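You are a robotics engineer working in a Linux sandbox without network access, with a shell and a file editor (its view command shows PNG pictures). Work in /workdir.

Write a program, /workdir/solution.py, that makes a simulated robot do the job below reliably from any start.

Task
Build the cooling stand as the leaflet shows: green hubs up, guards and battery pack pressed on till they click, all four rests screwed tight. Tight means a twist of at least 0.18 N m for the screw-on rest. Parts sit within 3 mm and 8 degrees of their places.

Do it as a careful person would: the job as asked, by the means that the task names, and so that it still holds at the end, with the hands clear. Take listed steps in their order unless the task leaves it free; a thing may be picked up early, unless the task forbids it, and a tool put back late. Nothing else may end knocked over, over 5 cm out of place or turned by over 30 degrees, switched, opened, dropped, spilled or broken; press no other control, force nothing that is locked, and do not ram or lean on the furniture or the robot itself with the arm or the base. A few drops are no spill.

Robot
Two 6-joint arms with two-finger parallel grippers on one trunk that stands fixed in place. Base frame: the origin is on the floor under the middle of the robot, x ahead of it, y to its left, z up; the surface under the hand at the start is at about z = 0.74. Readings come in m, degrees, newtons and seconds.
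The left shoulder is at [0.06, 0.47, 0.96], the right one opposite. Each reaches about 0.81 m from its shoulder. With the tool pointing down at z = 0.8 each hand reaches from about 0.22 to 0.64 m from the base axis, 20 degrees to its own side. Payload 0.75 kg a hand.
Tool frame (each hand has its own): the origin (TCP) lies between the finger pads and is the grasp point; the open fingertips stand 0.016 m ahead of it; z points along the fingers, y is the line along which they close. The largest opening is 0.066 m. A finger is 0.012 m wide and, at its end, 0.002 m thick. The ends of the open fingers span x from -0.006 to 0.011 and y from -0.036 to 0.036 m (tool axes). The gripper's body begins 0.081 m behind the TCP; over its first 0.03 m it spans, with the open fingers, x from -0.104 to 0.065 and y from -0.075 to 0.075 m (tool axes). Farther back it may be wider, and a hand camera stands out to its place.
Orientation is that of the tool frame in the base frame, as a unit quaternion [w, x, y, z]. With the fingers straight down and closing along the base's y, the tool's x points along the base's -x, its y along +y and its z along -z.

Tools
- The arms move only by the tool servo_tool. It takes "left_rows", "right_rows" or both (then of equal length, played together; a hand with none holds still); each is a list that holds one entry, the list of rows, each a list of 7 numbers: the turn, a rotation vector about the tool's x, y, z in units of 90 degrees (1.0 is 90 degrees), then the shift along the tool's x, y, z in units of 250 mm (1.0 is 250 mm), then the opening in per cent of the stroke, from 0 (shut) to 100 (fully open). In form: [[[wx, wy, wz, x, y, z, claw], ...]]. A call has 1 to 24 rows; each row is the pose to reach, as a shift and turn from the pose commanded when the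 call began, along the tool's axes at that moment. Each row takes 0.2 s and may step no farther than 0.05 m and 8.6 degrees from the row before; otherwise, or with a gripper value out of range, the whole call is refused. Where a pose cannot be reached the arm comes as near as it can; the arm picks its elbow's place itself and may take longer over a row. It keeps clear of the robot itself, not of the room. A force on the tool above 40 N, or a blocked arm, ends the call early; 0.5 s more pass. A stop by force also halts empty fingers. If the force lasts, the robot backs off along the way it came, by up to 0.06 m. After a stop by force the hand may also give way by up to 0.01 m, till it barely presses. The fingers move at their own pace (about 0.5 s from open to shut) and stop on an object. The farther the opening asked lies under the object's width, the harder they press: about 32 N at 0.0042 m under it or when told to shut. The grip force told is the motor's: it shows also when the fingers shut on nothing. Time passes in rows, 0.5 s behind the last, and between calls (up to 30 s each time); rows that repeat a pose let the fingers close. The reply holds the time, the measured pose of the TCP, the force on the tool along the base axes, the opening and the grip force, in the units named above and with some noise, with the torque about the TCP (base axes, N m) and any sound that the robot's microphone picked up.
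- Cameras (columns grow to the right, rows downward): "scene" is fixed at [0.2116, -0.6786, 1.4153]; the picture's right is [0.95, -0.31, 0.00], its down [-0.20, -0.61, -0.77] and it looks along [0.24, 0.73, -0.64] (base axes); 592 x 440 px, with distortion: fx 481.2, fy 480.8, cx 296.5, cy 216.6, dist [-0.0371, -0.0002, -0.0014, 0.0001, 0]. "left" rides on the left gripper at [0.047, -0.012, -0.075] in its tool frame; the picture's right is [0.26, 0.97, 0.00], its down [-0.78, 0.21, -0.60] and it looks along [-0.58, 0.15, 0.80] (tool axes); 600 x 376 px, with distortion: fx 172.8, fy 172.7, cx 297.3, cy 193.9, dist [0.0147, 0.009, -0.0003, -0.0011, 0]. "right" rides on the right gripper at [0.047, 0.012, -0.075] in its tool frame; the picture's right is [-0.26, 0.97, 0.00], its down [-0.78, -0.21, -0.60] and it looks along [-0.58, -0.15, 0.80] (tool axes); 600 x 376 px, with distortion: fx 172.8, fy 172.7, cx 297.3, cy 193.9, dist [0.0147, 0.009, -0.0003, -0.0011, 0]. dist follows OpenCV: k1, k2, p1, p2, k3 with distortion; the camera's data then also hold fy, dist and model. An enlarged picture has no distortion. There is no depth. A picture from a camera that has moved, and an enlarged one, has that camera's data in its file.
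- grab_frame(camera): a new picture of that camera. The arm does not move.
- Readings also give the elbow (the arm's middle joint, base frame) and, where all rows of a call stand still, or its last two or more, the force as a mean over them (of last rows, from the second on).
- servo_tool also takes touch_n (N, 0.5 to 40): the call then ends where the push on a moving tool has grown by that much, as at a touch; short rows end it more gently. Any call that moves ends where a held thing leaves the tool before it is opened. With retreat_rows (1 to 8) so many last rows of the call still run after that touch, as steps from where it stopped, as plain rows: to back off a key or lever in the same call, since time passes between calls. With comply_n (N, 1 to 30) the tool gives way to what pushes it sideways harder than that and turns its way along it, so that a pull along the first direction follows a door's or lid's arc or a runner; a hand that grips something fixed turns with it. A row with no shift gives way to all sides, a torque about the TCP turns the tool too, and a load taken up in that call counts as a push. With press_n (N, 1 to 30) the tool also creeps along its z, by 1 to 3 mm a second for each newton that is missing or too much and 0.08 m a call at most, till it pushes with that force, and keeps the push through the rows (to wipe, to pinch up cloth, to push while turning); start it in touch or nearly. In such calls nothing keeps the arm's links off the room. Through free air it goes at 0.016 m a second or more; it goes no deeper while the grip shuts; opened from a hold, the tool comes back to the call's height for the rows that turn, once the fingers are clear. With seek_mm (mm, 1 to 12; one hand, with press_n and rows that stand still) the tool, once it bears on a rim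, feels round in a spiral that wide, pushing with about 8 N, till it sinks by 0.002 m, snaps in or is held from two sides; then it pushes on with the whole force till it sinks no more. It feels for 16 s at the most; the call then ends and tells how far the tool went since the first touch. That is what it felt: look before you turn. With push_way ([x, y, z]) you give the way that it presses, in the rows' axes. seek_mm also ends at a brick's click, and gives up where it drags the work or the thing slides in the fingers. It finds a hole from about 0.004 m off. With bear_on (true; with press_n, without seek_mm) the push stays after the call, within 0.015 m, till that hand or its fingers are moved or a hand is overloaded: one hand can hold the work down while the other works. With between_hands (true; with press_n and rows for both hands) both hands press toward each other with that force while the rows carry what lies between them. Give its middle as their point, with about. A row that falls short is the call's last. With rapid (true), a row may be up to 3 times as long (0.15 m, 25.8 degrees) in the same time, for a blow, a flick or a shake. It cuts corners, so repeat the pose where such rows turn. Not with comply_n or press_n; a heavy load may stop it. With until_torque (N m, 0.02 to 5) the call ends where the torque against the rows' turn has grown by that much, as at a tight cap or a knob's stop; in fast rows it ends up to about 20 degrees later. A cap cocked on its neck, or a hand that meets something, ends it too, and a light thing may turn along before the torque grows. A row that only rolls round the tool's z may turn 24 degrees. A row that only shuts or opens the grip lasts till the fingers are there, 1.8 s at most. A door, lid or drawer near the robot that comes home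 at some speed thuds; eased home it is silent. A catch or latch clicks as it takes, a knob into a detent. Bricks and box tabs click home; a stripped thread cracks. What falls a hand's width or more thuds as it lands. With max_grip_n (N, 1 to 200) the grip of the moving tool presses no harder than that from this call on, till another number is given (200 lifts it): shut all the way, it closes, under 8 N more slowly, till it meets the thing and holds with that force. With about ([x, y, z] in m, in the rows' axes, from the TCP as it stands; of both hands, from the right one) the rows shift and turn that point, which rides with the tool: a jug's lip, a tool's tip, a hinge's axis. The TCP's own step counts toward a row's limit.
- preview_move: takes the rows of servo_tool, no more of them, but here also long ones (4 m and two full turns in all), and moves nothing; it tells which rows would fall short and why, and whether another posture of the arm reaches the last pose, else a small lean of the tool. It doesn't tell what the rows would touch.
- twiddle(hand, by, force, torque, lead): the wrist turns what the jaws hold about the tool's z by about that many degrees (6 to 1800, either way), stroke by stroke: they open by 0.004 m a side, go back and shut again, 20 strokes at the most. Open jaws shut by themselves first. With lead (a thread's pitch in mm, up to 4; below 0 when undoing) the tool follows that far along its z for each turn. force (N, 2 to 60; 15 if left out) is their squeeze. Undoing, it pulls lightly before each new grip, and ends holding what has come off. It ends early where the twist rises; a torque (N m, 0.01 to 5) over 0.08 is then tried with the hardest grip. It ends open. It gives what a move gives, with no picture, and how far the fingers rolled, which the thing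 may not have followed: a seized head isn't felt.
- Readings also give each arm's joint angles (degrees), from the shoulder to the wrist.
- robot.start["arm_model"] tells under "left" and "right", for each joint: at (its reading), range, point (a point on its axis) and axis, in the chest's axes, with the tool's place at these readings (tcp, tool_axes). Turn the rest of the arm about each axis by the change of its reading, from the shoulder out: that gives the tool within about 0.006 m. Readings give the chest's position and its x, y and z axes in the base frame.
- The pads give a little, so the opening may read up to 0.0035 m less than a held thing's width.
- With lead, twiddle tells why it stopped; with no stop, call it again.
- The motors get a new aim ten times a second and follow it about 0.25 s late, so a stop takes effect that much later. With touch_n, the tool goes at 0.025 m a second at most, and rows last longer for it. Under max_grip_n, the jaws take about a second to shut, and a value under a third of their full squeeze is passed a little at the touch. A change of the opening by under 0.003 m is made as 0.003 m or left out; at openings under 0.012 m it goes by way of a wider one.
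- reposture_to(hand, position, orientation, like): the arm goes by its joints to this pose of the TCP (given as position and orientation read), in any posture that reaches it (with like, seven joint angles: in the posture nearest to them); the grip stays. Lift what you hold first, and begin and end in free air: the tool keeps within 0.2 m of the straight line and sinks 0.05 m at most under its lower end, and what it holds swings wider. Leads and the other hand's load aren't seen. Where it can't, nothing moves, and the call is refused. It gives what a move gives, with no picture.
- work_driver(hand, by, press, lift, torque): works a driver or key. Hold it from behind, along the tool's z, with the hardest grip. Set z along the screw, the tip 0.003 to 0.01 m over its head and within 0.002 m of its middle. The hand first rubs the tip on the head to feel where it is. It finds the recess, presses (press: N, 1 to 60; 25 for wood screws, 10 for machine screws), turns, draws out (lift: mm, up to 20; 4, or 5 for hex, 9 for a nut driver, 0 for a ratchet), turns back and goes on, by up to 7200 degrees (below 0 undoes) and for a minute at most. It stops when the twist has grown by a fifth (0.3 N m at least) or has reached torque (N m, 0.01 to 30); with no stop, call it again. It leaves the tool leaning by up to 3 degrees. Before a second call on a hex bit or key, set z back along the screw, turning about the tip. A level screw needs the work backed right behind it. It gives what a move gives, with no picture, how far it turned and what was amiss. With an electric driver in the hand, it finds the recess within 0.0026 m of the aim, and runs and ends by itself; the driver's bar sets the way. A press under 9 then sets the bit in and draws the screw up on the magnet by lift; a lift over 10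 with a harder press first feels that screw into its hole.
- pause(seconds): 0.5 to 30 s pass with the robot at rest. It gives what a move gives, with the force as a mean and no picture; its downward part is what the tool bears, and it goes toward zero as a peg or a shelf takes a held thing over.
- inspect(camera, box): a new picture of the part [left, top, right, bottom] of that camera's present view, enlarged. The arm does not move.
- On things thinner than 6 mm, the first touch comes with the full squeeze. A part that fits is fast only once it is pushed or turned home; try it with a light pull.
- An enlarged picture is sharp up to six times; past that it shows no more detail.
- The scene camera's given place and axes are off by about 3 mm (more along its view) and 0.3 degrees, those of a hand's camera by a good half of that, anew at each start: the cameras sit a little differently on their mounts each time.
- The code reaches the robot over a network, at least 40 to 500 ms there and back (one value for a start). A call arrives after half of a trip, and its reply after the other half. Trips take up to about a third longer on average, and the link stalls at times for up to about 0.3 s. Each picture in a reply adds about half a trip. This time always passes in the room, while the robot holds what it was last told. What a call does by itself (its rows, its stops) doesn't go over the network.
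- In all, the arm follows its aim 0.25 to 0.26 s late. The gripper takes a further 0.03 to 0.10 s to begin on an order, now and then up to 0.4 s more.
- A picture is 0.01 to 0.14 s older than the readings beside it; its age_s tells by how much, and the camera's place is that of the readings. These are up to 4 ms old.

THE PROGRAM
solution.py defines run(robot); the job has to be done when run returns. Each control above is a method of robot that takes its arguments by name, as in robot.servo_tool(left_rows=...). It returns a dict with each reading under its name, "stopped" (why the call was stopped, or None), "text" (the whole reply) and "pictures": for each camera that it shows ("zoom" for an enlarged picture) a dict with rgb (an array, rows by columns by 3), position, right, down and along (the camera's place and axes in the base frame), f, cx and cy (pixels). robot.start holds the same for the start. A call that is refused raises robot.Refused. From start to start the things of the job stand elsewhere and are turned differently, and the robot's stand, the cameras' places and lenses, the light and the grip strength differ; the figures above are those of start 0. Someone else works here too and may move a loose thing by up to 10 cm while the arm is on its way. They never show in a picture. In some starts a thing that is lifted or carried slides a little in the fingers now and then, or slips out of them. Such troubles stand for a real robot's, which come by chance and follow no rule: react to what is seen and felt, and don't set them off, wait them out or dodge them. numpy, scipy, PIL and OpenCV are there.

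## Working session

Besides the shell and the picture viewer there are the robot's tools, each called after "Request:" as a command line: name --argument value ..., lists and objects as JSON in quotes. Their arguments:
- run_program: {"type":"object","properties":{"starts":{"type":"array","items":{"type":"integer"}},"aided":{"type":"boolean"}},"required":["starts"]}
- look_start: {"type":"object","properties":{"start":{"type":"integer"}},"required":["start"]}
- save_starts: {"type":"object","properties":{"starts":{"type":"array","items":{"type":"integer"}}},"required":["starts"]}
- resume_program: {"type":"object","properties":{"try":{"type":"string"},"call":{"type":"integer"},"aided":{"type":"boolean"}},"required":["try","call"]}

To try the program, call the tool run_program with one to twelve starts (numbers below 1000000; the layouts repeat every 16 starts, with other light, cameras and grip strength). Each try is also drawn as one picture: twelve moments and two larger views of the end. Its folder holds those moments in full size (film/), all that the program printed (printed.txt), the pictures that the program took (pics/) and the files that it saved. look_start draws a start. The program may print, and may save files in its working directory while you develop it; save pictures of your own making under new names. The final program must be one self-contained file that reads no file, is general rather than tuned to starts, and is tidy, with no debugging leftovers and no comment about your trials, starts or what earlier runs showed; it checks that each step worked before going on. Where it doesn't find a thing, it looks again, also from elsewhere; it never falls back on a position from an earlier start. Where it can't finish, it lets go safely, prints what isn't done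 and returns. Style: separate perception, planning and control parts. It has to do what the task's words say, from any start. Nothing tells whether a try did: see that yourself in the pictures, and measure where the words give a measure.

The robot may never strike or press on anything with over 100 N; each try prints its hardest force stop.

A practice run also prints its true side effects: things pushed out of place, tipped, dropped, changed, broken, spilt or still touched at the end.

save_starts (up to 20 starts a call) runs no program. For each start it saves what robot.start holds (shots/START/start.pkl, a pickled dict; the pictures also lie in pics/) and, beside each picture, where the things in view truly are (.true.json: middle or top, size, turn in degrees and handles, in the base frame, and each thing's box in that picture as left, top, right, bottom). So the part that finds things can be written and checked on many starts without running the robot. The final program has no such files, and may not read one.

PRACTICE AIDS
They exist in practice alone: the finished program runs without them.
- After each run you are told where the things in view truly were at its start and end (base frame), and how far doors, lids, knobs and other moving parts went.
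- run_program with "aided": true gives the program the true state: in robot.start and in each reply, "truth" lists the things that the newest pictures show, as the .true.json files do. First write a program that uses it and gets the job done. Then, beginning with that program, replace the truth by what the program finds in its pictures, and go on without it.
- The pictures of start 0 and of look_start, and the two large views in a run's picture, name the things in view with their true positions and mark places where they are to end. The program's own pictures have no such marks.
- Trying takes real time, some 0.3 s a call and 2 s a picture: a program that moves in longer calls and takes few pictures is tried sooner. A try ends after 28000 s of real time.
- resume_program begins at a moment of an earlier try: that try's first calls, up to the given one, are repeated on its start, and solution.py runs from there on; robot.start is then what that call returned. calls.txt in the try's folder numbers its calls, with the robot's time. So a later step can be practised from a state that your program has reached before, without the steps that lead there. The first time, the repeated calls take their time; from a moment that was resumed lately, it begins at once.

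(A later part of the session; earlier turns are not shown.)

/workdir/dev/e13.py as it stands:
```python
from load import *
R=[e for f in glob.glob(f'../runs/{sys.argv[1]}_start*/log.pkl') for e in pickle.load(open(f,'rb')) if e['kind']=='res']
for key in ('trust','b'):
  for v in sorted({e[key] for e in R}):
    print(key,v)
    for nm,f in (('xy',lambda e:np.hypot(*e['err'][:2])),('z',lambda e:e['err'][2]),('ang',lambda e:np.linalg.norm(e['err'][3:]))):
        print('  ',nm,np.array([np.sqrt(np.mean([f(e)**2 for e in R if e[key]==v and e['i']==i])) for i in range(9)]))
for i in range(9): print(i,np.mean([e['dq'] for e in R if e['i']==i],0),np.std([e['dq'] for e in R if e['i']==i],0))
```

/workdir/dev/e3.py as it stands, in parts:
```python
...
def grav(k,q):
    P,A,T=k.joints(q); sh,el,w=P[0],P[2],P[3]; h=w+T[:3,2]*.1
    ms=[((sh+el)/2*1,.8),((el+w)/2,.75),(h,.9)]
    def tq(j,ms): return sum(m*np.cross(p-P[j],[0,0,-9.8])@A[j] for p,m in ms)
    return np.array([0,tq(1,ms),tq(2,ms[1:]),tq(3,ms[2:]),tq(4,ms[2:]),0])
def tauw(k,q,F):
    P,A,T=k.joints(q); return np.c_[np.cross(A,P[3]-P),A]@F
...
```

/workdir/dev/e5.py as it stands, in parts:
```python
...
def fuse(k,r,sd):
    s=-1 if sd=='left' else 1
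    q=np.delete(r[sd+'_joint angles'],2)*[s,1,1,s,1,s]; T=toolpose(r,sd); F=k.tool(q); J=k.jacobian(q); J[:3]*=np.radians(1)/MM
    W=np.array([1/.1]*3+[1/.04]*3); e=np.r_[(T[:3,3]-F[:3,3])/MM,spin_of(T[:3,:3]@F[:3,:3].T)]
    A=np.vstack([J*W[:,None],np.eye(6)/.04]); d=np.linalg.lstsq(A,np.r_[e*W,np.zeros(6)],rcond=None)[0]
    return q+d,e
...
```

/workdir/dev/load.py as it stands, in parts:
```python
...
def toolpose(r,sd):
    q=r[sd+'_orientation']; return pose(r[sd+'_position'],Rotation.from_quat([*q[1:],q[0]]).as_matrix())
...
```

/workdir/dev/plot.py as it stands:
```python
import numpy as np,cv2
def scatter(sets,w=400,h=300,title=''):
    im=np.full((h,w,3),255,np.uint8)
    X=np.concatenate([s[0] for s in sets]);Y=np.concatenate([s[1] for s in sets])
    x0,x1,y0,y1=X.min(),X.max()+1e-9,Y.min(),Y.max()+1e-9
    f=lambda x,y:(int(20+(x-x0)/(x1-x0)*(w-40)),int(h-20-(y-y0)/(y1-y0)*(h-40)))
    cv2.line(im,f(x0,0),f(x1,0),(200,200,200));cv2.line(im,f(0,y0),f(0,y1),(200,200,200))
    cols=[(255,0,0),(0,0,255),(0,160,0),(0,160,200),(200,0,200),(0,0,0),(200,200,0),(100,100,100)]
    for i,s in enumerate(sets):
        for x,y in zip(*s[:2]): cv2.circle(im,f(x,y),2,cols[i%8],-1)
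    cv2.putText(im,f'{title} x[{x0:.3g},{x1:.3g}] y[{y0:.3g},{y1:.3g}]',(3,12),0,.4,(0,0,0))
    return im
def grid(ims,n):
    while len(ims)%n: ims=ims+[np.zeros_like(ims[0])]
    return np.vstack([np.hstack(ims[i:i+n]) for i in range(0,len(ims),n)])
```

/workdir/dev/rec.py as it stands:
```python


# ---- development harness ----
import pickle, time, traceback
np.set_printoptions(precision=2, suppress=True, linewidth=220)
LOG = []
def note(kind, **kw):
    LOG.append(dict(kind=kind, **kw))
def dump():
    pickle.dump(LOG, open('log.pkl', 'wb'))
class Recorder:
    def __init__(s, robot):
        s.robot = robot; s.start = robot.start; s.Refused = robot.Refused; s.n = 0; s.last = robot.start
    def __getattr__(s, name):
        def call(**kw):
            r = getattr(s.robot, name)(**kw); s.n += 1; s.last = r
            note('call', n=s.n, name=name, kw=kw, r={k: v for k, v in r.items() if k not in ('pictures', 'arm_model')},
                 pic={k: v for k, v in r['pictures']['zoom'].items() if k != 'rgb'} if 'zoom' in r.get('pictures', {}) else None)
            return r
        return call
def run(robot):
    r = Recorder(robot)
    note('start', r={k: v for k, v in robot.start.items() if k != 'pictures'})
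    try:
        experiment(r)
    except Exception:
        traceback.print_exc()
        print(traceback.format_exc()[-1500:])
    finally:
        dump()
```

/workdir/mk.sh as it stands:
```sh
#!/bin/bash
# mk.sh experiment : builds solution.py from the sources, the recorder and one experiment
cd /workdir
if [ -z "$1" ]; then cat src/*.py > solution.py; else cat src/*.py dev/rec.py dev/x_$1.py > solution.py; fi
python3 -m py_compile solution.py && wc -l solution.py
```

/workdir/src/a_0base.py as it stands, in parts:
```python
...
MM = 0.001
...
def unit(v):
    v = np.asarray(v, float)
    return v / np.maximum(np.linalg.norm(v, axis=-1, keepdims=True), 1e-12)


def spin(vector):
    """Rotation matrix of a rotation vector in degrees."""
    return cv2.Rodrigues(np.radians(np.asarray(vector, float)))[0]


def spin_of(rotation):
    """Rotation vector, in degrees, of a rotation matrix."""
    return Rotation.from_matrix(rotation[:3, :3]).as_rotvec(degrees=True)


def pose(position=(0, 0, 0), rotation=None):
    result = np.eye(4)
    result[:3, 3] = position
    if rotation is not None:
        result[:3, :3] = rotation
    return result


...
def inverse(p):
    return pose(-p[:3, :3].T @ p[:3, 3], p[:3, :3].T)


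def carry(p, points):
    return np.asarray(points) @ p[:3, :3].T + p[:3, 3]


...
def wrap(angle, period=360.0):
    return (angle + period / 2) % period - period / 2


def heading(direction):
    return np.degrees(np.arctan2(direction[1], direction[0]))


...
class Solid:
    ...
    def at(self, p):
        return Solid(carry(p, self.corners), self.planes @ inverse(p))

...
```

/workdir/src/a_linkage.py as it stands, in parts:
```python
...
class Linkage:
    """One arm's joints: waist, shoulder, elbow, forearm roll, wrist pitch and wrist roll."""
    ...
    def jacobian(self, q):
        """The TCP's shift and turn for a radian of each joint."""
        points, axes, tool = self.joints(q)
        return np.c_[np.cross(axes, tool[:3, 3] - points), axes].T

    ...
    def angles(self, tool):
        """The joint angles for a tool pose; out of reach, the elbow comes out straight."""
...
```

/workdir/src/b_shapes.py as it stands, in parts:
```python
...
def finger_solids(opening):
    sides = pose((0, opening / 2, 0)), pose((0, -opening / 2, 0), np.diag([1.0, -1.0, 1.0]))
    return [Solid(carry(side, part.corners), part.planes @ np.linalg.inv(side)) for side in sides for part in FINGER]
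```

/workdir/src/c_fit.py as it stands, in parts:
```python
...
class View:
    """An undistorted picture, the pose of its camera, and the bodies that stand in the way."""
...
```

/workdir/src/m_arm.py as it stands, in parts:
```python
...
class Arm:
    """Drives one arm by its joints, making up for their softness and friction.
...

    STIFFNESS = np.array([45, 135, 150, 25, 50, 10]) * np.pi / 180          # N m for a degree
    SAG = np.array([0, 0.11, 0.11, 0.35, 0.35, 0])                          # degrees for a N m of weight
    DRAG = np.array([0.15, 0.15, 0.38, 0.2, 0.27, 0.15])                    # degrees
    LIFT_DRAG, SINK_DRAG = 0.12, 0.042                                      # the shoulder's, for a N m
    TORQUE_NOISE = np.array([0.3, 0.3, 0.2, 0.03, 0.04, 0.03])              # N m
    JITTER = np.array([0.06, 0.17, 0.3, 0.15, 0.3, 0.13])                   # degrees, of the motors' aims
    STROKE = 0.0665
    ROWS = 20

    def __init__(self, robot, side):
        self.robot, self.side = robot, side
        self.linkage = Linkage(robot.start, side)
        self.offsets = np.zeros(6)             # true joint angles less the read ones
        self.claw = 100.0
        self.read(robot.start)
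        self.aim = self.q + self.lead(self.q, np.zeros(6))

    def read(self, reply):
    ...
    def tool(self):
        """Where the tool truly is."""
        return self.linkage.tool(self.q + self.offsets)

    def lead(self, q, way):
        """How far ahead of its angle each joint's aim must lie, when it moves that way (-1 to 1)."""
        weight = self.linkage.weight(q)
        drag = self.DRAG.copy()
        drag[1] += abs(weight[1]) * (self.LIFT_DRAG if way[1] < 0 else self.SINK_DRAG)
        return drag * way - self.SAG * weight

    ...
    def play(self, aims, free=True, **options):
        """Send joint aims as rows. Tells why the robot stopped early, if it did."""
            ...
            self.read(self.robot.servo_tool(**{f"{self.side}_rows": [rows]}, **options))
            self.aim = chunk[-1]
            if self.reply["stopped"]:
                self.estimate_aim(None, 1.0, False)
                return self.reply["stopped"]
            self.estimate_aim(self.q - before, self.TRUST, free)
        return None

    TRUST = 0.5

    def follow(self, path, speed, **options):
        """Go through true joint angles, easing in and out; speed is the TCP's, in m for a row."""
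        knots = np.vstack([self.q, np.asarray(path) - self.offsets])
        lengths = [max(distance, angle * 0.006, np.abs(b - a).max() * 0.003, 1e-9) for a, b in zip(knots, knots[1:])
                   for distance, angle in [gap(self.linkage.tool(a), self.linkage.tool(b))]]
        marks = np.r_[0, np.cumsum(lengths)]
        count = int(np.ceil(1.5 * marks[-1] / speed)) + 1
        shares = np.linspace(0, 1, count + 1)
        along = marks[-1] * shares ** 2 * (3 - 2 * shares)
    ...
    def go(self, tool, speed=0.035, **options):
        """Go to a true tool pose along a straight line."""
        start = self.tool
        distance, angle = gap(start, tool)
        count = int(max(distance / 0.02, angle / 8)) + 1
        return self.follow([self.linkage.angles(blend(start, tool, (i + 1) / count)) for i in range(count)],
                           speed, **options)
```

Request:
run_program --starts '[0,1]' --aided true

```text
start 0: the program ran to its end; ended at 257 s after 166 calls; force stops 0; side effects: none; picture: runs/013_start0/film.png
truly, at the start (base frame, m): stand plate middle [0.526, 0.064, 0.784], turned -90.0 degrees; dust filter middle [0.374, 0.165, 0.756], turned -71.0 degrees; quiet case fan middle [0.381, 0.272, 0.759], turned 85.0 degrees; dust filter middle [0.367, -0.004, 0.756], turned 32.0 degrees; quiet case fan middle [0.449, 0.383, 0.759], turned -2.0 degrees; dust filter middle [0.361, -0.247, 0.756], turned 145.0 degrees; quiet case fan middle [0.569, 0.324, 0.759], turned 82.0 degrees; spacer post middle [0.398, 0.098, 0.771], turned 119.0 degrees; spacer post middle [0.378, -0.186, 0.771], turned -129.0 degrees; spacer post middle [0.624, -0.239, 0.771], turned -101.0 degrees; spacer post middle [0.423,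 -0.117, 0.771], turned 74.0 degrees; finger guard middle [0.372, 0.379, 0.756], turned 138.0 degrees; finger guard middle [0.497, 0.503, 0.744], turned 112.0 degrees; finger guard middle [0.64, 0.437, 0.755], turned -18.0 degrees; screw-on rest middle [0.464, -0.24, 0.76], turned 28.0 degrees; screw-on rest middle [0.561, -0.309, 0.76], turned -27.0 degrees
truly, at the end (base frame, m): stand plate middle [0.526, 0.064, 0.784], turned -90.0 degrees; dust filter middle [0.374, 0.165, 0.756], turned -71.0 degrees; quiet case fan middle [0.381, 0.272, 0.759], turned 85.0 degrees; dust filter middle [0.367, -0.004, 0.756], turned 32.0 degrees; quiet case fan middle [0.449, 0.383, 0.759], turned -2.0 degrees; dust filter middle [0.361, -0.247, 0.756], turned 145.0 degrees; quiet case fan middle [0.569, 0.324, 0.759], turned 82.0 degrees; spacer post middle [0.398, 0.098, 0.771], turned 119.0 degrees; spacer post middle [0.378, -0.186, 0.771], turned -129.0 degrees; spacer post middle [0.624, -0.239, 0.771], turned -101.0 degrees; spacer post middle [0.423, -0.117, 0.771], turned 74.0 degrees; finger guard middle [0.372, 0.379, 0.756], turned 138.0 degrees; finger guard middle [0.497, 0.503, 0.744], turned 112.0 degrees; finger guard middle [0.64, 0.437, 0.755], turned -18.0 degrees; screw-on rest middle [0.353, -0.088, 0.76], turned 64.0 degrees; screw-on rest middle [0.674, -0.225, 0.748], turned 128.0 degrees

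start 1: the program ran to its end; ended at 294 s after 166 calls; force stops 0; side effects: none; picture: runs/013_start1/film.png
truly, at the start (base frame, m): stand plate middle [0.525, 0.05, 0.784], turned -90.0 degrees; dust filter middle [0.578, 0.314, 0.756], turned 148.0 degrees; quiet case fan middle [0.371, 0.346, 0.759], turned -10.0 degrees; dust filter middle [0.38, 0.05, 0.756], turned -90.0 degrees; quiet case fan middle [0.495, 0.279, 0.759], turned -69.0 degrees; dust filter middle [0.38, -0.045, 0.756], turned -90.0 degrees; quiet case fan middle [0.572, 0.454, 0.758], turned -180.0 degrees; spacer post middle [0.676, -0.257, 0.759], turned 96.0 degrees; spacer post middle [0.52, -0.254, 0.771], turned 101.0 degrees; spacer post middle [0.457, -0.193, 0.771], turned 124.0 degrees; spacer post middle [0.381, -0.265, 0.771], turned -28.0 degrees; finger guard middle [0.36, 0.419, 0.756], turned -84.0 degrees; finger guard middle [0.473, 0.365, 0.756], turned -12.0 degrees; finger guard middle [0.353, 0.498, 0.744], turned 21.0 degrees; screw-on rest middle [0.361, -0.124, 0.76], turned -100.0 degrees; screw-on rest middle [0.519, -0.164, 0.76], turned -40.0 degrees
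truly, at the end (base frame, m): stand plate middle [0.525, 0.05, 0.784], turned -90.0 degrees; dust filter middle [0.578, 0.314, 0.756], turned 148.0 degrees; quiet case fan middle [0.371, 0.346, 0.759], turned -10.0 degrees; dust filter middle [0.38, 0.05, 0.756], turned -90.0 degrees; quiet case fan middle [0.495, 0.279, 0.759], turned -69.0 degrees; dust filter middle [0.38, -0.045, 0.756], turned -90.0 degrees; quiet case fan middle [0.572, 0.454, 0.758], turned -180.0 degrees; spacer post middle [0.676, -0.257, 0.759], turned 96.0 degrees; spacer post middle [0.52, -0.254, 0.771], turned 101.0 degrees; spacer post middle [0.457, -0.193, 0.771], turned 124.0 degrees; spacer post middle [0.381, -0.265, 0.771], turned -28.0 degrees; finger guard middle [0.36, 0.419, 0.756], turned -84.0 degrees; finger guard middle [0.473, 0.365, 0.756], turned -12.0 degrees; finger guard middle [0.353, 0.498, 0.744], turned 21.0 degrees; screw-on rest middle [0.361, -0.124, 0.76], turned -100.0 degrees; screw-on rest middle [0.519, -0.164, 0.76], turned -40.0 degrees
```

```bash
cd /workdir/dev; python3 e13.py 013
```

```text
trust 0.25
   xy [1.17 1.16 0.72 0.92 1.15 0.97 1.41 1.19 1.22]
   z [1.01 1.23 1.05 1.25 1.37 0.86 1.52 0.73 1.32]
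   ang [0.33 0.31 0.24 0.25 0.24 0.23 0.3  0.28 0.36]
trust 0.5
   xy [1.83 1.36 0.91 1.24 1.13 0.75 1.33 0.99 1.13]
   z [1.48 0.74 0.65 1.76 1.35 1.29 1.54 0.97 1.19]
   ang [0.34 0.33 0.24 0.37 0.31 0.26 0.31 0.3  0.34]
trust 0.8
   xy [2.11 1.56 1.06 1.36 1.08 1.32 1.45 1.35 1.44]
   z [1.31 1.09 1.26 2.01 1.44 0.9  1.88 1.24 1.62]
   ang [0.32 0.32 0.36 0.45 0.44 0.36 0.46 0.34 0.37]
b 0
   xy [1.6  1.39 0.96 1.05 1.06 0.94 1.57 1.26 1.23]
   z [1.08 0.74 0.73 1.   0.87 0.69 1.12 0.81 1.3 ]
   ang [0.32 0.3  0.26 0.35 0.3  0.31 0.36 0.33 0.37]
b 1
   xy [1.77 1.33 0.9  1.42 1.39 1.26 1.11 0.97 1.08]
   z [1.36 1.11 0.91 1.62 1.51 0.97 1.22 0.78 1.51]
   ang [0.27 0.35 0.24 0.39 0.35 0.33 0.31 0.24 0.36]
b 2
   xy [1.87 1.38 0.85 1.05 0.85 0.88 1.47 1.31 1.47]
   z [1.39 1.21 1.32 2.26 1.65 1.34 2.33 1.32 1.35]
   ang [0.39 0.3  0.35 0.36 0.38 0.23 0.42 0.34 0.33]
0 [ 0.02 -0.04 -0.02 -0.03 -0.01  0.02] [0.15 0.37 0.6  0.14 0.34 0.21]
1 [-0.02 -0.08  0.1   0.06 -0.09 -0.05] [0.13 0.27 0.48 0.18 0.33 0.28]
2 [-0.02 -0.    0.   -0.   -0.01 -0.03] [0.07 0.21 0.35 0.14 0.29 0.17]
3 [ 0.02 -0.    0.08 -0.01 -0.03  0.06] [0.08 0.23 0.39 0.2  0.32 0.26]
4 [ 0.03 -0.03  0.15 -0.02 -0.09  0.03] [0.07 0.18 0.31 0.2  0.3  0.27]
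5 [-0.01  0.01  0.01  0.02  0.06 -0.05] [0.06 0.15 0.3  0.14 0.25 0.21]
6 [-0.01 -0.06  0.09 -0.05 -0.06  0.03] [0.09 0.24 0.45 0.24 0.3  0.3 ]
7 [-0.01 -0.04  0.11  0.08 -0.06 -0.1 ] [0.09 0.16 0.27 0.19 0.22 0.26]
8 [ 0.01  0.15 -0.08 -0.01  0.13 -0.05] [0.09 0.32 0.6  0.19 0.37 0.34]
```

```bash
cd /workdir/dev; cat > e14.py <<'EOF'
from e5 import *
import plot
ims=[];ALL=[]
for s in range(2):
  L=pickle.load(open(f'../runs/013_start{s}/log.pkl','rb'))
  for sd in('left','right'):
    k=Linkage(L[0]['r'],sd); T0=toolpose(L[0]['r'],sd); M=[]; c=T0
    for e in L:
        if e['kind']=='call' and sd+'_rows' in e['kw']:
            r=e['r']; rows=np.array(e['kw'][sd+'_rows'][0]); P=[c]+[c@pose(w[3:6]*.25,spin(w[:3]*90)) for w in rows]; c=P[-1]
            q=fuse(k,r,sd)[0]; M.append(dict(q=q,c=c,step=k.angles(P[-1])-k.angles(P[-2]),tot=k.angles(P[-1])-k.angles(P[0]),F=np.r_[r[sd+'_wrist_force'],r[sd+'_torque']]))
    Q=np.array([e['q'] for e in M]); T=np.array([tauw(k,e['q'],e['F']) for e in M]); G=np.array([grav(k,q) for q in Q])
    comp=57.3/np.array([1e9,135,150,25,45,1e9])
    def res(x,raw=0):
        D=T0@pose(x[:3]*MM,spin(x[3:6]))@inverse(T0)
        r=Q+G*np.array([0,x[6],x[7],x[8],x[8],0])-T*comp-np.array([k.angles(D@e['c']) for e in M])
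        return r if raw else np.r_[r.ravel(),x[:6]*.01]
    x=least_squares(res,np.zeros(9),loss='soft_l1',f_scale=.2).x; r=res(x,1); t=np.arange(len(r))
    C=np.array([k.jacobian(q)@np.radians(d)*np.r_[[1000]*3,[57.3]*3] for q,d in zip(Q,r)])
    print(x,r.std(0),C.std(0),'auto',[(np.corrcoef(r[1:,j],r[:-1,j])[0,1]).round(2) for j in range(6)])
    ims.append(np.vstack([plot.scatter([(t,r[:,j])],380,150,'res%d'%j) for j in range(6)]))
    ALL.append(np.c_[r,[e['step'] for e in M],[e['tot'] for e in M]])
A=np.vstack(ALL); r=A[:,:6]
for nm,X_ in (('step',np.clip(A[:,6:12],-.5,.5)),('tot',np.clip(A[:,12:],-.5,.5))):
    c=np.linalg.lstsq(X_,r,rcond=None)[0]; print(nm,(r-X_@c).std(0)); print(c.T)
cv2.imwrite('../pics/m.png',np.hstack(ims))
EOF
python3 e14.py| sed 's/  */ /g;s/np.float64//g'
```

```text
[-1.98 -0.97 -4.17 0.37 -0.51 0.02 -0.1 -0.09 -0.04] [0.15 0.23 0.44 0.19 0.34 0.29] [0.91 1.36 1.45 0.19 0.19 0.2 ] auto [(0.18), (0.02), (0.2), (0.02), (0.2), (0.37)]
[-0.12 -0.17 -9.48 -0.97 -0.55 0.07 -0.1 -0.12 -0.28] [0.15 0.28 0.42 0.18 0.31 0.26] [1.19 1.15 1.6 0.22 0.24 0.18] auto [(0.24), (0.25), (0.44), (0.33), (0.39), (0.39)]
[-1.08 -0.16 -4.13 0.34 -0.46 0.08 -0.09 -0.11 -0.39] [0.16 0.21 0.33 0.2 0.28 0.26] [1.04 1.28 1.34 0.21 0.23 0.21] auto [(0.38), (0.22), (0.29), (0.1), (0.23), (0.37)]
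[-1.21 1.07 -8.35 -0.86 -0.6 -0.01 -0.11 -0.09 -0.4 ] [0.15 0.28 0.45 0.2 0.3 0.3 ] [1.1 1.2 1.51 0.2 0.21 0.22] auto [(0.23), (0.26), (0.25), (-0.0), (0.3), (0.26)]
step [0.14 0.24 0.38 0.19 0.3 0.24]
[[-0.52 0.08 -0.07 0.11 0.06 0.05]
 [ 0.31 -0.35 -0.19 0.03 -0.28 -0.17]
 [-0.28 0.75 0.09 -0.19 0.68 0.14]
 [-0.28 -0.09 -0.02 -0.26 -0.06 0.06]
 [-0.02 -0.37 -0.17 0.01 -0.23 -0.04]
 [ 0.43 0.17 0.01 -0.25 0.05 -1.08]]
tot [0.11 0.24 0.39 0.19 0.3 0.23]
[[-0.35 0.02 -0.04 0.04 0.02 -0.01]
 [ 0.07 -0.14 -0.03 0.02 -0.08 0. ]
 [-0.04 0.38 -0.1 -0.03 0.28 -0.02]
 [-0. -0.03 0.03 -0.06 -0.01 0.03]
 [ 0.01 -0.21 -0.08 0.03 -0.11 0.06]
 [-0.03 0.02 -0.06 0.02 -0.04 -0.38]]
```

View /workdir/pics/m.png

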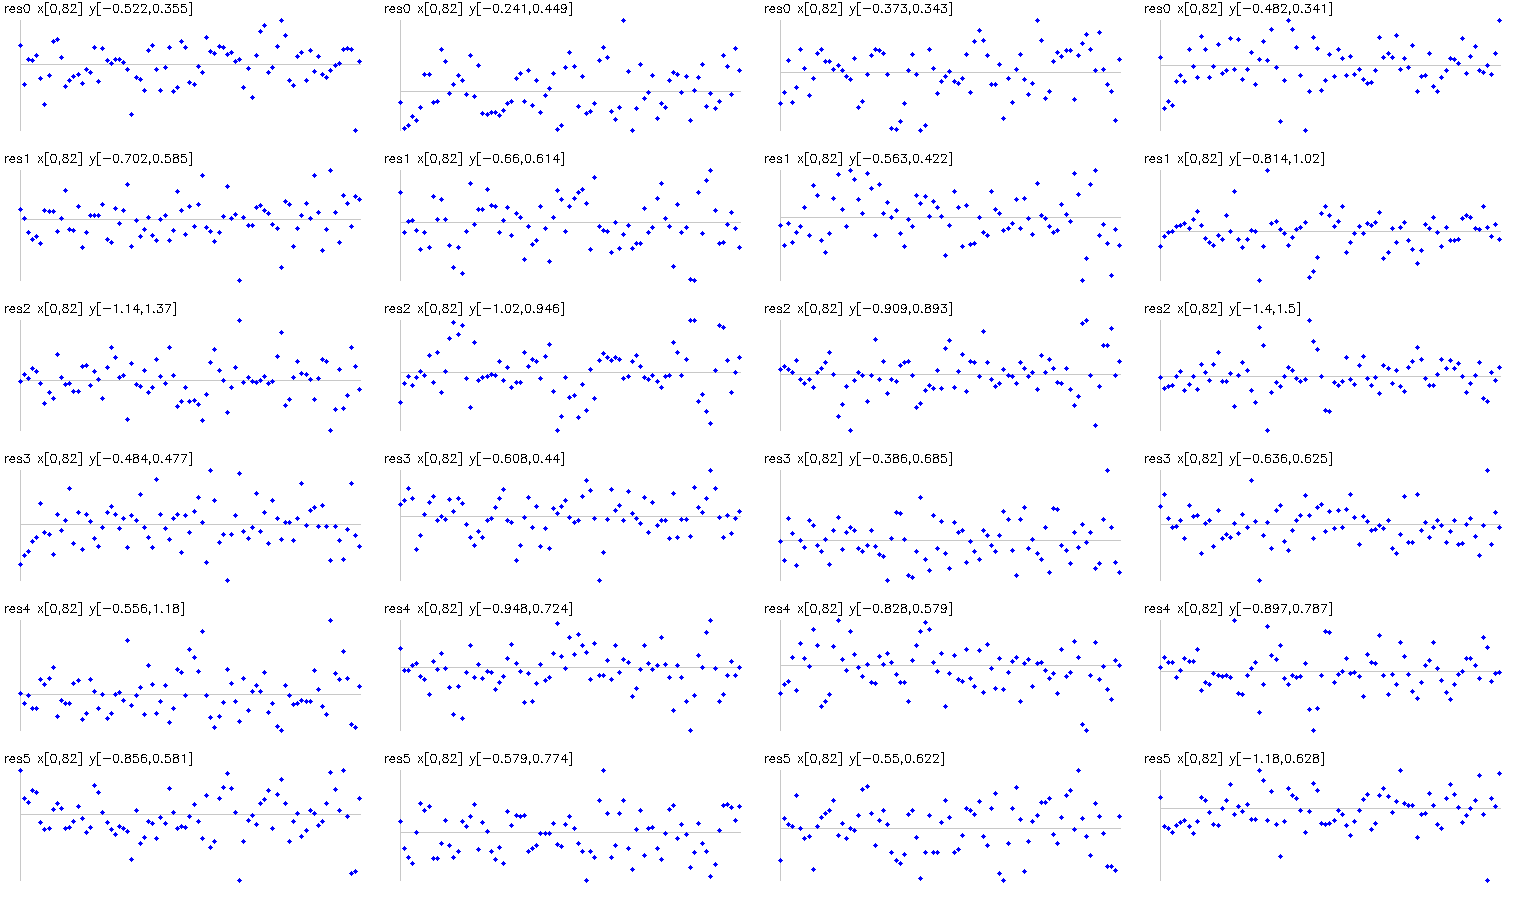

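```bash
cd /workdir; cat >> src/m_arm.py <<'EOF'

    def nudge(self, shift, speed=0.004):
        """A small, exact shift of the TCP.

        Each new orientation comes with an error of its own, so the commanded one is kept, and
        the commanded position is sought at which the joints, for their friction, add up to the shift.
        """
        jacobian = self.linkage.jacobian(self.q + self.offsets) * np.radians(1)
        rates = np.linalg.inv(self.linkage.jacobian(self.aim) * np.radians(1))[:, :3]
        ahead, behind = (self.aim - self.q - self.lead(self.q, way * np.ones(6)) for way in (1, -1))
        best = np.array(shift, float)
        for span in (np.array([6, 6, 20]) * MM, np.array([0.6, 0.6, 2]) * MM):
            steps = best + np.array(list(itertools.product(np.linspace(-1, 1, 21), repeat=3))) * span
            turned = steps @ rates.T
            moved = np.maximum(np.minimum(ahead, 0) + turned, 0) + np.minimum(np.maximum(behind, 0) + turned, 0)
            miss = (moved @ jacobian[:3].T - shift) * [1, 1, 0.4]
            best = steps[((miss ** 2).sum(axis=1) + 0.002 * ((steps - shift) ** 2).sum(axis=1)).argmin()]
        start = self.linkage.tool(self.aim)
        count = int(np.linalg.norm(best) / speed) + 1
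        return self.play([self.linkage.angles(pose(best * (i + 1) / count) @ start) for i in range(count)])
EOF
cat > dev/x_glide.py <<'EOF'
DOWN=np.diag([-1.,1,-1])
def experiment(robot):
    rng=np.random.default_rng(1)
    for side,sg in (('left',1),('right',-1)):
        a=Arm(robot,side)
        for trust in (.12,.3,.6):
          for b,base in enumerate((pose((.40,.25*sg,.83),DOWN),pose((.50,.13*sg,.83),DOWN),pose((.54,.03*sg,.84),spin([0,-35,0])@DOWN))):
            off=np.r_[rng.normal(0,2*MM,2),0]
            for i,h in enumerate((35,18,10,5,2,2,-4,-25,30)):
                if i==1: base=pose(off)@base
                T=pose(Z*h*MM)@base
                if trust==.12 or i in (0,1,7,8): a.TRUST=.12 if trust==.12 else .3; a.go(T,.035 if i in(0,8) else .006)
                else: a.TRUST=trust; a.nudge(T[:3,3]-a.tool[:3,3])
                note('res',side=side,trust=trust,b=b,i=i,err=np.r_[(a.tool[:3,3]-T[:3,3])/MM,spin_of(a.tool@inverse(T))],dq=a.q-a.linkage.angles(T),t=a.reply['clock'])
        a.go(pose((.3,.5*sg,.97),DOWN))
EOF
./mk.sh glide
```

```text
710 solution.py
```

Request:
run_program --starts '[0,1]' --aided true

```text
start 0: the program ran to its end; ended at 246 s after 166 calls; force stops 0; side effects: none; picture: runs/014_start0/film.png
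truly, at the start (base frame, m): stand plate middle [0.526, 0.064, 0.784], turned -90.0 degrees; dust filter middle [0.374, 0.165, 0.756], turned -71.0 degrees; quiet case fan middle [0.381, 0.272, 0.759], turned 85.0 degrees; dust filter middle [0.367, -0.004, 0.756], turned 32.0 degrees; quiet case fan middle [0.449, 0.383, 0.759], turned -2.0 degrees; dust filter middle [0.361, -0.247, 0.756], turned 145.0 degrees; quiet case fan middle [0.569, 0.324, 0.759], turned 82.0 degrees; spacer post middle [0.398, 0.098, 0.771], turned 119.0 degrees; spacer post middle [0.378, -0.186, 0.771], turned -129.0 degrees; spacer post middle [0.624, -0.239, 0.771], turned -101.0 degrees; spacer post middle [0.423, -0.117, 0.771], turned 74.0 degrees; finger guard middle [0.372, 0.379, 0.756], turned 138.0 degrees; finger guard middle [0.497, 0.503, 0.744], turned 112.0 degrees; finger guard middle [0.64, 0.437, 0.755], turned -18.0 degrees; screw-on rest middle [0.464, -0.24, 0.76], turned 28.0 degrees; screw-on rest middle [0.561, -0.309, 0.76], turned -27.0 degrees
truly, at the end (base frame, m): stand plate middle [0.526, 0.064, 0.784], turned -90.0 degrees; dust filter middle [0.374, 0.165, 0.756], turned -71.0 degrees; quiet case fan middle [0.381, 0.272, 0.759], turned 85.0 degrees; dust filter middle [0.367, -0.004, 0.756], turned 32.0 degrees; quiet case fan middle [0.449, 0.383, 0.759], turned -2.0 degrees; dust filter middle [0.361, -0.247, 0.756], turned 145.0 degrees; quiet case fan middle [0.569, 0.324, 0.759], turned 82.0 degrees; spacer post middle [0.398, 0.098, 0.771], turned 119.0 degrees; spacer post middle [0.378, -0.186, 0.771], turned -129.0 degrees; spacer post middle [0.624, -0.239, 0.771], turned -101.0 degrees; spacer post middle [0.423, -0.117, 0.771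], turned 74.0 degrees; finger guard middle [0.372, 0.379, 0.756], turned 138.0 degrees; finger guard middle [0.497, 0.503, 0.744], turned 112.0 degrees; finger guard middle [0.64, 0.437, 0.755], turned -18.0 degrees; screw-on rest middle [0.353, -0.088, 0.76], turned 64.0 degrees; screw-on rest middle [0.674, -0.225, 0.748], turned 128.0 degrees

start 1: the program ran to its end; ended at 283 s after 166 calls; force stops 0; side effects: none; picture: runs/014_start1/film.png
truly, at the start (base frame, m): stand plate middle [0.525, 0.05, 0.784], turned -90.0 degrees; dust filter middle [0.578, 0.314, 0.756], turned 148.0 degrees; quiet case fan middle [0.371, 0.346, 0.759], turned -10.0 degrees; dust filter middle [0.38, 0.05, 0.756], turned -90.0 degrees; quiet case fan middle [0.495, 0.279, 0.759], turned -69.0 degrees; dust filter middle [0.38, -0.045, 0.756], turned -90.0 degrees; quiet case fan middle [0.572, 0.454, 0.758], turned -180.0 degrees; spacer post middle [0.676, -0.257, 0.759], turned 96.0 degrees; spacer post middle [0.52, -0.254, 0.771], turned 101.0 degrees; spacer post middle [0.457, -0.193, 0.771], turned 124.0 degrees; spacer post middle [0.381, -0.265, 0.771], turned -28.0 degrees; finger guard middle [0.36, 0.419, 0.756], turned -84.0 degrees; finger guard middle [0.473, 0.365, 0.756], turned -12.0 degrees; finger guard middle [0.353, 0.498, 0.744], turned 21.0 degrees; screw-on rest middle [0.361, -0.124, 0.76], turned -100.0 degrees; screw-on rest middle [0.519, -0.164, 0.76], turned -40.0 degrees
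truly, at the end (base frame, m): stand plate middle [0.525, 0.05, 0.784], turned -90.0 degrees; dust filter middle [0.578, 0.314, 0.756], turned 148.0 degrees; quiet case fan middle [0.371, 0.346, 0.759], turned -10.0 degrees; dust filter middle [0.38, 0.05, 0.756], turned -90.0 degrees; quiet case fan middle [0.495, 0.279, 0.759], turned -69.0 degrees; dust filter middle [0.38, -0.045, 0.756], turned -90.0 degrees; quiet case fan middle [0.572, 0.454, 0.758], turned -180.0 degrees; spacer post middle [0.676, -0.257, 0.759], turned 96.0 degrees; spacer post middle [0.52, -0.254, 0.771], turned 101.0 degrees; spacer post middle [0.457, -0.193, 0.771], turned 124.0 degrees; spacer post middle [0.381, -0.265, 0.771], turned -28.0 degrees; finger guard middle [0.36, 0.419, 0.756], turned -84.0 degrees; finger guard middle [0.473, 0.365, 0.756], turned -12.0 degrees; finger guard middle [0.353, 0.498, 0.744], turned 21.0 degrees; screw-on rest middle [0.361, -0.124, 0.76], turned -100.0 degrees; screw-on rest middle [0.519, -0.164, 0.76], turned -40.0 degrees
```

```bash
cd /workdir/dev; python3 e13.py 014 | head -12
```

```text
trust 0.12
   xy [1.15 1.22 0.98 0.73 0.79 0.99 0.98 1.05 1.15]
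   z [1.21 1.06 1.4  0.57 1.69 1.06 0.88 1.08 1.4 ]
   ang [0.33 0.29 0.29 0.26 0.3  0.25 0.21 0.28 0.32]
trust 0.3
   xy [1.88 0.73 0.9  1.07 0.71 0.79 1.01 0.96 1.14]
   z [1.37 0.86 0.82 0.98 0.84 0.68 1.42 0.98 1.23]
   ang [0.3  0.29 0.41 0.33 0.38 0.41 0.43 0.29 0.35]
trust 0.6
   xy [1.94 1.07 1.22 0.82 0.9  1.19 1.13 1.17 1.49]
   z [1.08 1.43 2.63 1.11 1.29 1.02 1.09 1.13 1.48]
   ang [0.33 0.3  0.44 0.49 0.47 0.44 0.52 0.41 0.42]
```

```bash
cd /workdir/dev; cat > e15.py <<'EOF'
from e5 import *
D=[];W=[]
for f in glob.glob('../runs/01[34]_start*/log.pkl'):
    L=pickle.load(open(f,'rb')); prev={}
    for e in L:
        if e['kind']=='call': r=e['r']
        if e['kind']=='res':
            sd=e['side']; q=fuse(Linkage(L[0]['r'],sd),r,sd)[0]
            if sd in prev and e['trust']<.26 and 0<e['i']<8: D.append(e['dq']); W.append(q-e['dq']-prev[sd])
            prev[sd]=q
D=np.array(D);W=np.array(W)
for j in range(6):
    print(j,end=' ')
    for lo,hi in ((-99,-1),(-1,-.3),(-.3,-.1),(-.1,-.04),(-.04,.04),(.04,.1),(.1,.3),(.3,1),(1,99)):
        m=(W[:,j]>lo)&(W[:,j]<=hi); print('%3d %5.2f %4.2f |'%(m.sum(),D[m,j].mean(),D[m,j].std()) if m.sum()>3 else ' '*14+' |',end='')
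    print()
EOF
python3 e15.py
cd ..; python3 - <<'EOF'
s=open('src/m_arm.py').read()
i=s.index('\n    def nudge'); open('dev/nudge.txt','w').write(s[i:]); s=s[:i].replace('    TRUST = 0.5\n\n','').replace('    ROWS = 20\n','    TRUST = 0.15\n    ROWS = 20\n')
open('src/m_arm.py','w').write(s)
EOF
```

```text
0                |               | 14 -0.03 0.10 | 24 -0.01 0.07 | 83  0.00 0.03 | 22  0.01 0.07 | 25 -0.00 0.09 |               |               |
1                |               |  4  0.11 0.04 |               |               |               | 32 -0.03 0.16 | 76 -0.08 0.18 | 48 -0.01 0.17 |
2                | 13  0.07 0.40 | 14  0.01 0.16 |  7 -0.06 0.18 |  7  0.07 0.24 |  7  0.11 0.22 | 39  0.15 0.29 | 63  0.14 0.38 | 17 -0.03 0.21 |
3                | 12 -0.01 0.26 | 28  0.00 0.13 | 27 -0.03 0.15 | 42 -0.01 0.07 | 16  0.06 0.13 | 27  0.04 0.13 | 16 -0.01 0.11 |               |
4  76 -0.05 0.26 | 52 -0.11 0.27 | 13  0.02 0.18 |  5 -0.15 0.15 |  6  0.14 0.11 |  6  0.09 0.15 |  7  0.03 0.17 |               |               |
5   5  0.01 0.12 | 20  0.04 0.18 | 29 -0.03 0.16 | 19 -0.04 0.15 | 26 -0.00 0.15 | 16  0.02 0.15 | 29 -0.07 0.12 | 20  0.12 0.28 |  4 -0.08 0.06 |
```

```bash
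cd /workdir; cat > src/d_camera.py <<'EOF'


class HandCamera:
    """The camera on a gripper. Its views are placed by the arm's true pose and its own true mount."""

    def __init__(self, robot, arm):
        self.robot, self.arm = robot, arm
        picture = robot.start["pictures"][arm.side]
        self.lens = View(picture)
        self.mount = inverse(arm.tool) @ self.lens.camera

    def look(self, points=None, margin=0.0):
        """A picture of the whole field, or enlarged to just show the points with a margin round them."""
        low, high = np.zeros(2), self.lens.size.astype(float)
        if points is not None:
            points = carry(inverse(self.arm.tool @ self.mount), points)
            pixels, border = self.lens.pixels(points), self.lens.f * margin / np.maximum(points[:, 2:], 0.03)
            corners = np.clip([(pixels - border).min(axis=0), (pixels + border).max(axis=0)], low, high)
            half = np.clip((np.ptp(corners, axis=0) / high).max(), 1 / 6, 1) * high / 2
            middle = np.clip(corners.mean(axis=0), half, high - half)
            low, high = middle - half, middle + half
        reply = self.robot.inspect(camera=self.arm.side, box=[int(round(v)) for v in (*low, *high)])
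        self.arm.read(reply)
        screens = [solid.at(inverse(self.mount)) for solid in finger_solids(self.arm.opening)]
        return View(reply["pictures"]["zoom"], self.arm.tool @ self.mount, screens)
EOF
python3 - <<'EOF'
import pickle
L=pickle.load(open('/workdir/runs/014_start0/log.pkl','rb'))
print(L[1]['r'].keys())
D=pickle.load(open('/workdir/runs/008_start0/log.pkl','rb')); print(D['start']['truth'][0],D['start']['truth'][-1], D['start'].keys())
EOF
cat > dev/x_survey.py <<'EOF'
DOWN=np.diag([-1.,1,-1])
def experiment(robot):
    arms={s:Arm(robot,s) for s in('left','right')}; eyes={s:HandCamera(robot,a) for s,a in arms.items()}
    t0=robot.start['truth']; things={}
    pl=[t for t in t0 if t['name']=='stand plate'][0]; P=np.r_[pl['centre'][:2],.768]
    def snap(sd,tag,pts=None,margin=0,**kw):
        v=eyes[sd].look(pts,margin); note('view',side=sd,tag=tag,n=robot.n,q=arms[sd].q,opening=arms[sd].opening,mount=eyes[sd].mount,**kw)
        for t in robot.last.get('truth',[]): things[(t['name'],tuple(np.round(t['centre'],2)))]=t
    def move(sd,T): arms[sd].follow([arms[sd].linkage.angles(T)],.04)
    def park(sd): move(sd,pose((.27,.5 if sd=='left' else -.5,1.0),DOWN))
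    park('right'); park('left')
    for sd,sg,st in (('left',1,[(.36,.52),(.56,.5),(.52,.24),(.36,.15)]),('right',-1,[(.36,-.32),(.54,-.26),(.37,-.04)])):
        for x,y in st:
            move(sd,pose((x,y,.95),DOWN)); snap(sd,'survey')
        rad=unit((P-arms[sd].linkage.shoulder)*[1,1,0]); hd=heading(rad)
        for dist,h,yaw,lean,side in ((.13,.17,0,10,0),(.12,.10,40,10,0),(.12,.10,-40,10,0),(.07,.11,0,30,0),(.12,.12,0,15,25),(.12,.12,0,15,-25),(.17,.09,0,0,0)):
            R=spin(Z*hd)@spin(X*side)@spin(-Y*lean)@spin(Z*yaw)@DOWN; p=P-rad*dist+Z*h
            while arms[sd].linkage.angles(pose(p,R))[2]<40: p=p-rad*.005
            move(sd,pose(p,R)); snap(sd,'calib',P+np.array([(a*.075,b*.155,0) for a in(1,-1) for b in(1,-1)]),.01)
        for t in [t for t in things.values() if t['name']!='stand plate' and (t['centre'][1]>.1)==(sd=='left')]:
            c=np.array(t['centre']); rad=unit((c-arms[sd].linkage.shoulder)*[1,1,0]); hd=heading(rad)
            for lean in range(0,45,5):
                R=spin(Z*hd)@spin(-Y*lean)@spin(Z*(wrap(t['yaw']-hd,90) if t['size'][0]>.04 else 0))@DOWN; T=pose(c+Z*.075,R)
                if arms[sd].linkage.angles(T)[2]>40: break
            else: continue
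            arms[sd].follow([arms[sd].linkage.angles(pose(Z*.03)@arms[sd].tool),arms[sd].linkage.angles(T)],.04); snap(sd,'hover',c[None],.05,thing=t)
        arms[sd].follow([arms[sd].linkage.angles(pose(Z*.03)@arms[sd].tool)],.04); park(sd)
    note('things',things=list(things.values()))
EOF
./mk.sh survey
```

```text
dict_keys(['stopped', 'text', 'clock', 'left_position', 'left_orientation', 'left_wrist_force', 'left_torque', 'left_opening', 'left_grip_force', 'left_joint angles', 'left_elbow', 'right_position', 'right_orientation', 'right_wrist_force', 'right_torque', 'right_opening', 'right_grip_force', 'right_joint angles', 'right_elbow', "left joints allow a turn about the tool's z of", 'chest position', 'chest axes', 'truth'])
{'name': 'stand plate', 'centre': [0.526, 0.064, 0.784], 'size': [0.31, 0.15, 0.064], 'yaw': -90.0, 'tilt': 0, 'foot_top_z': [0.752, 0.816]} {'name': 'screw-on rest', 'centre': [0.561, -0.309, 0.76], 'size': [0.03, 0.03, 0.017], 'yaw': -27.0, 'tilt': 0, 'foot_top_z': [0.752, 0.769]} dict_keys(['stopped', 'text', 'clock', 'left_position', 'left_orientation', 'left_wrist_force', 'left_torque', 'left_opening', 'left_grip_force', 'left_joint angles', 'left_elbow', 'right_position', 'right_orientation', 'right_wrist_force', 'right_torque', 'right_opening', 'right_grip_force', 'right_joint angles', 'right_elbow', 'chest position', 'chest axes', 'truth', 'pictures', 'arm_model'])
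727 solution.py
```

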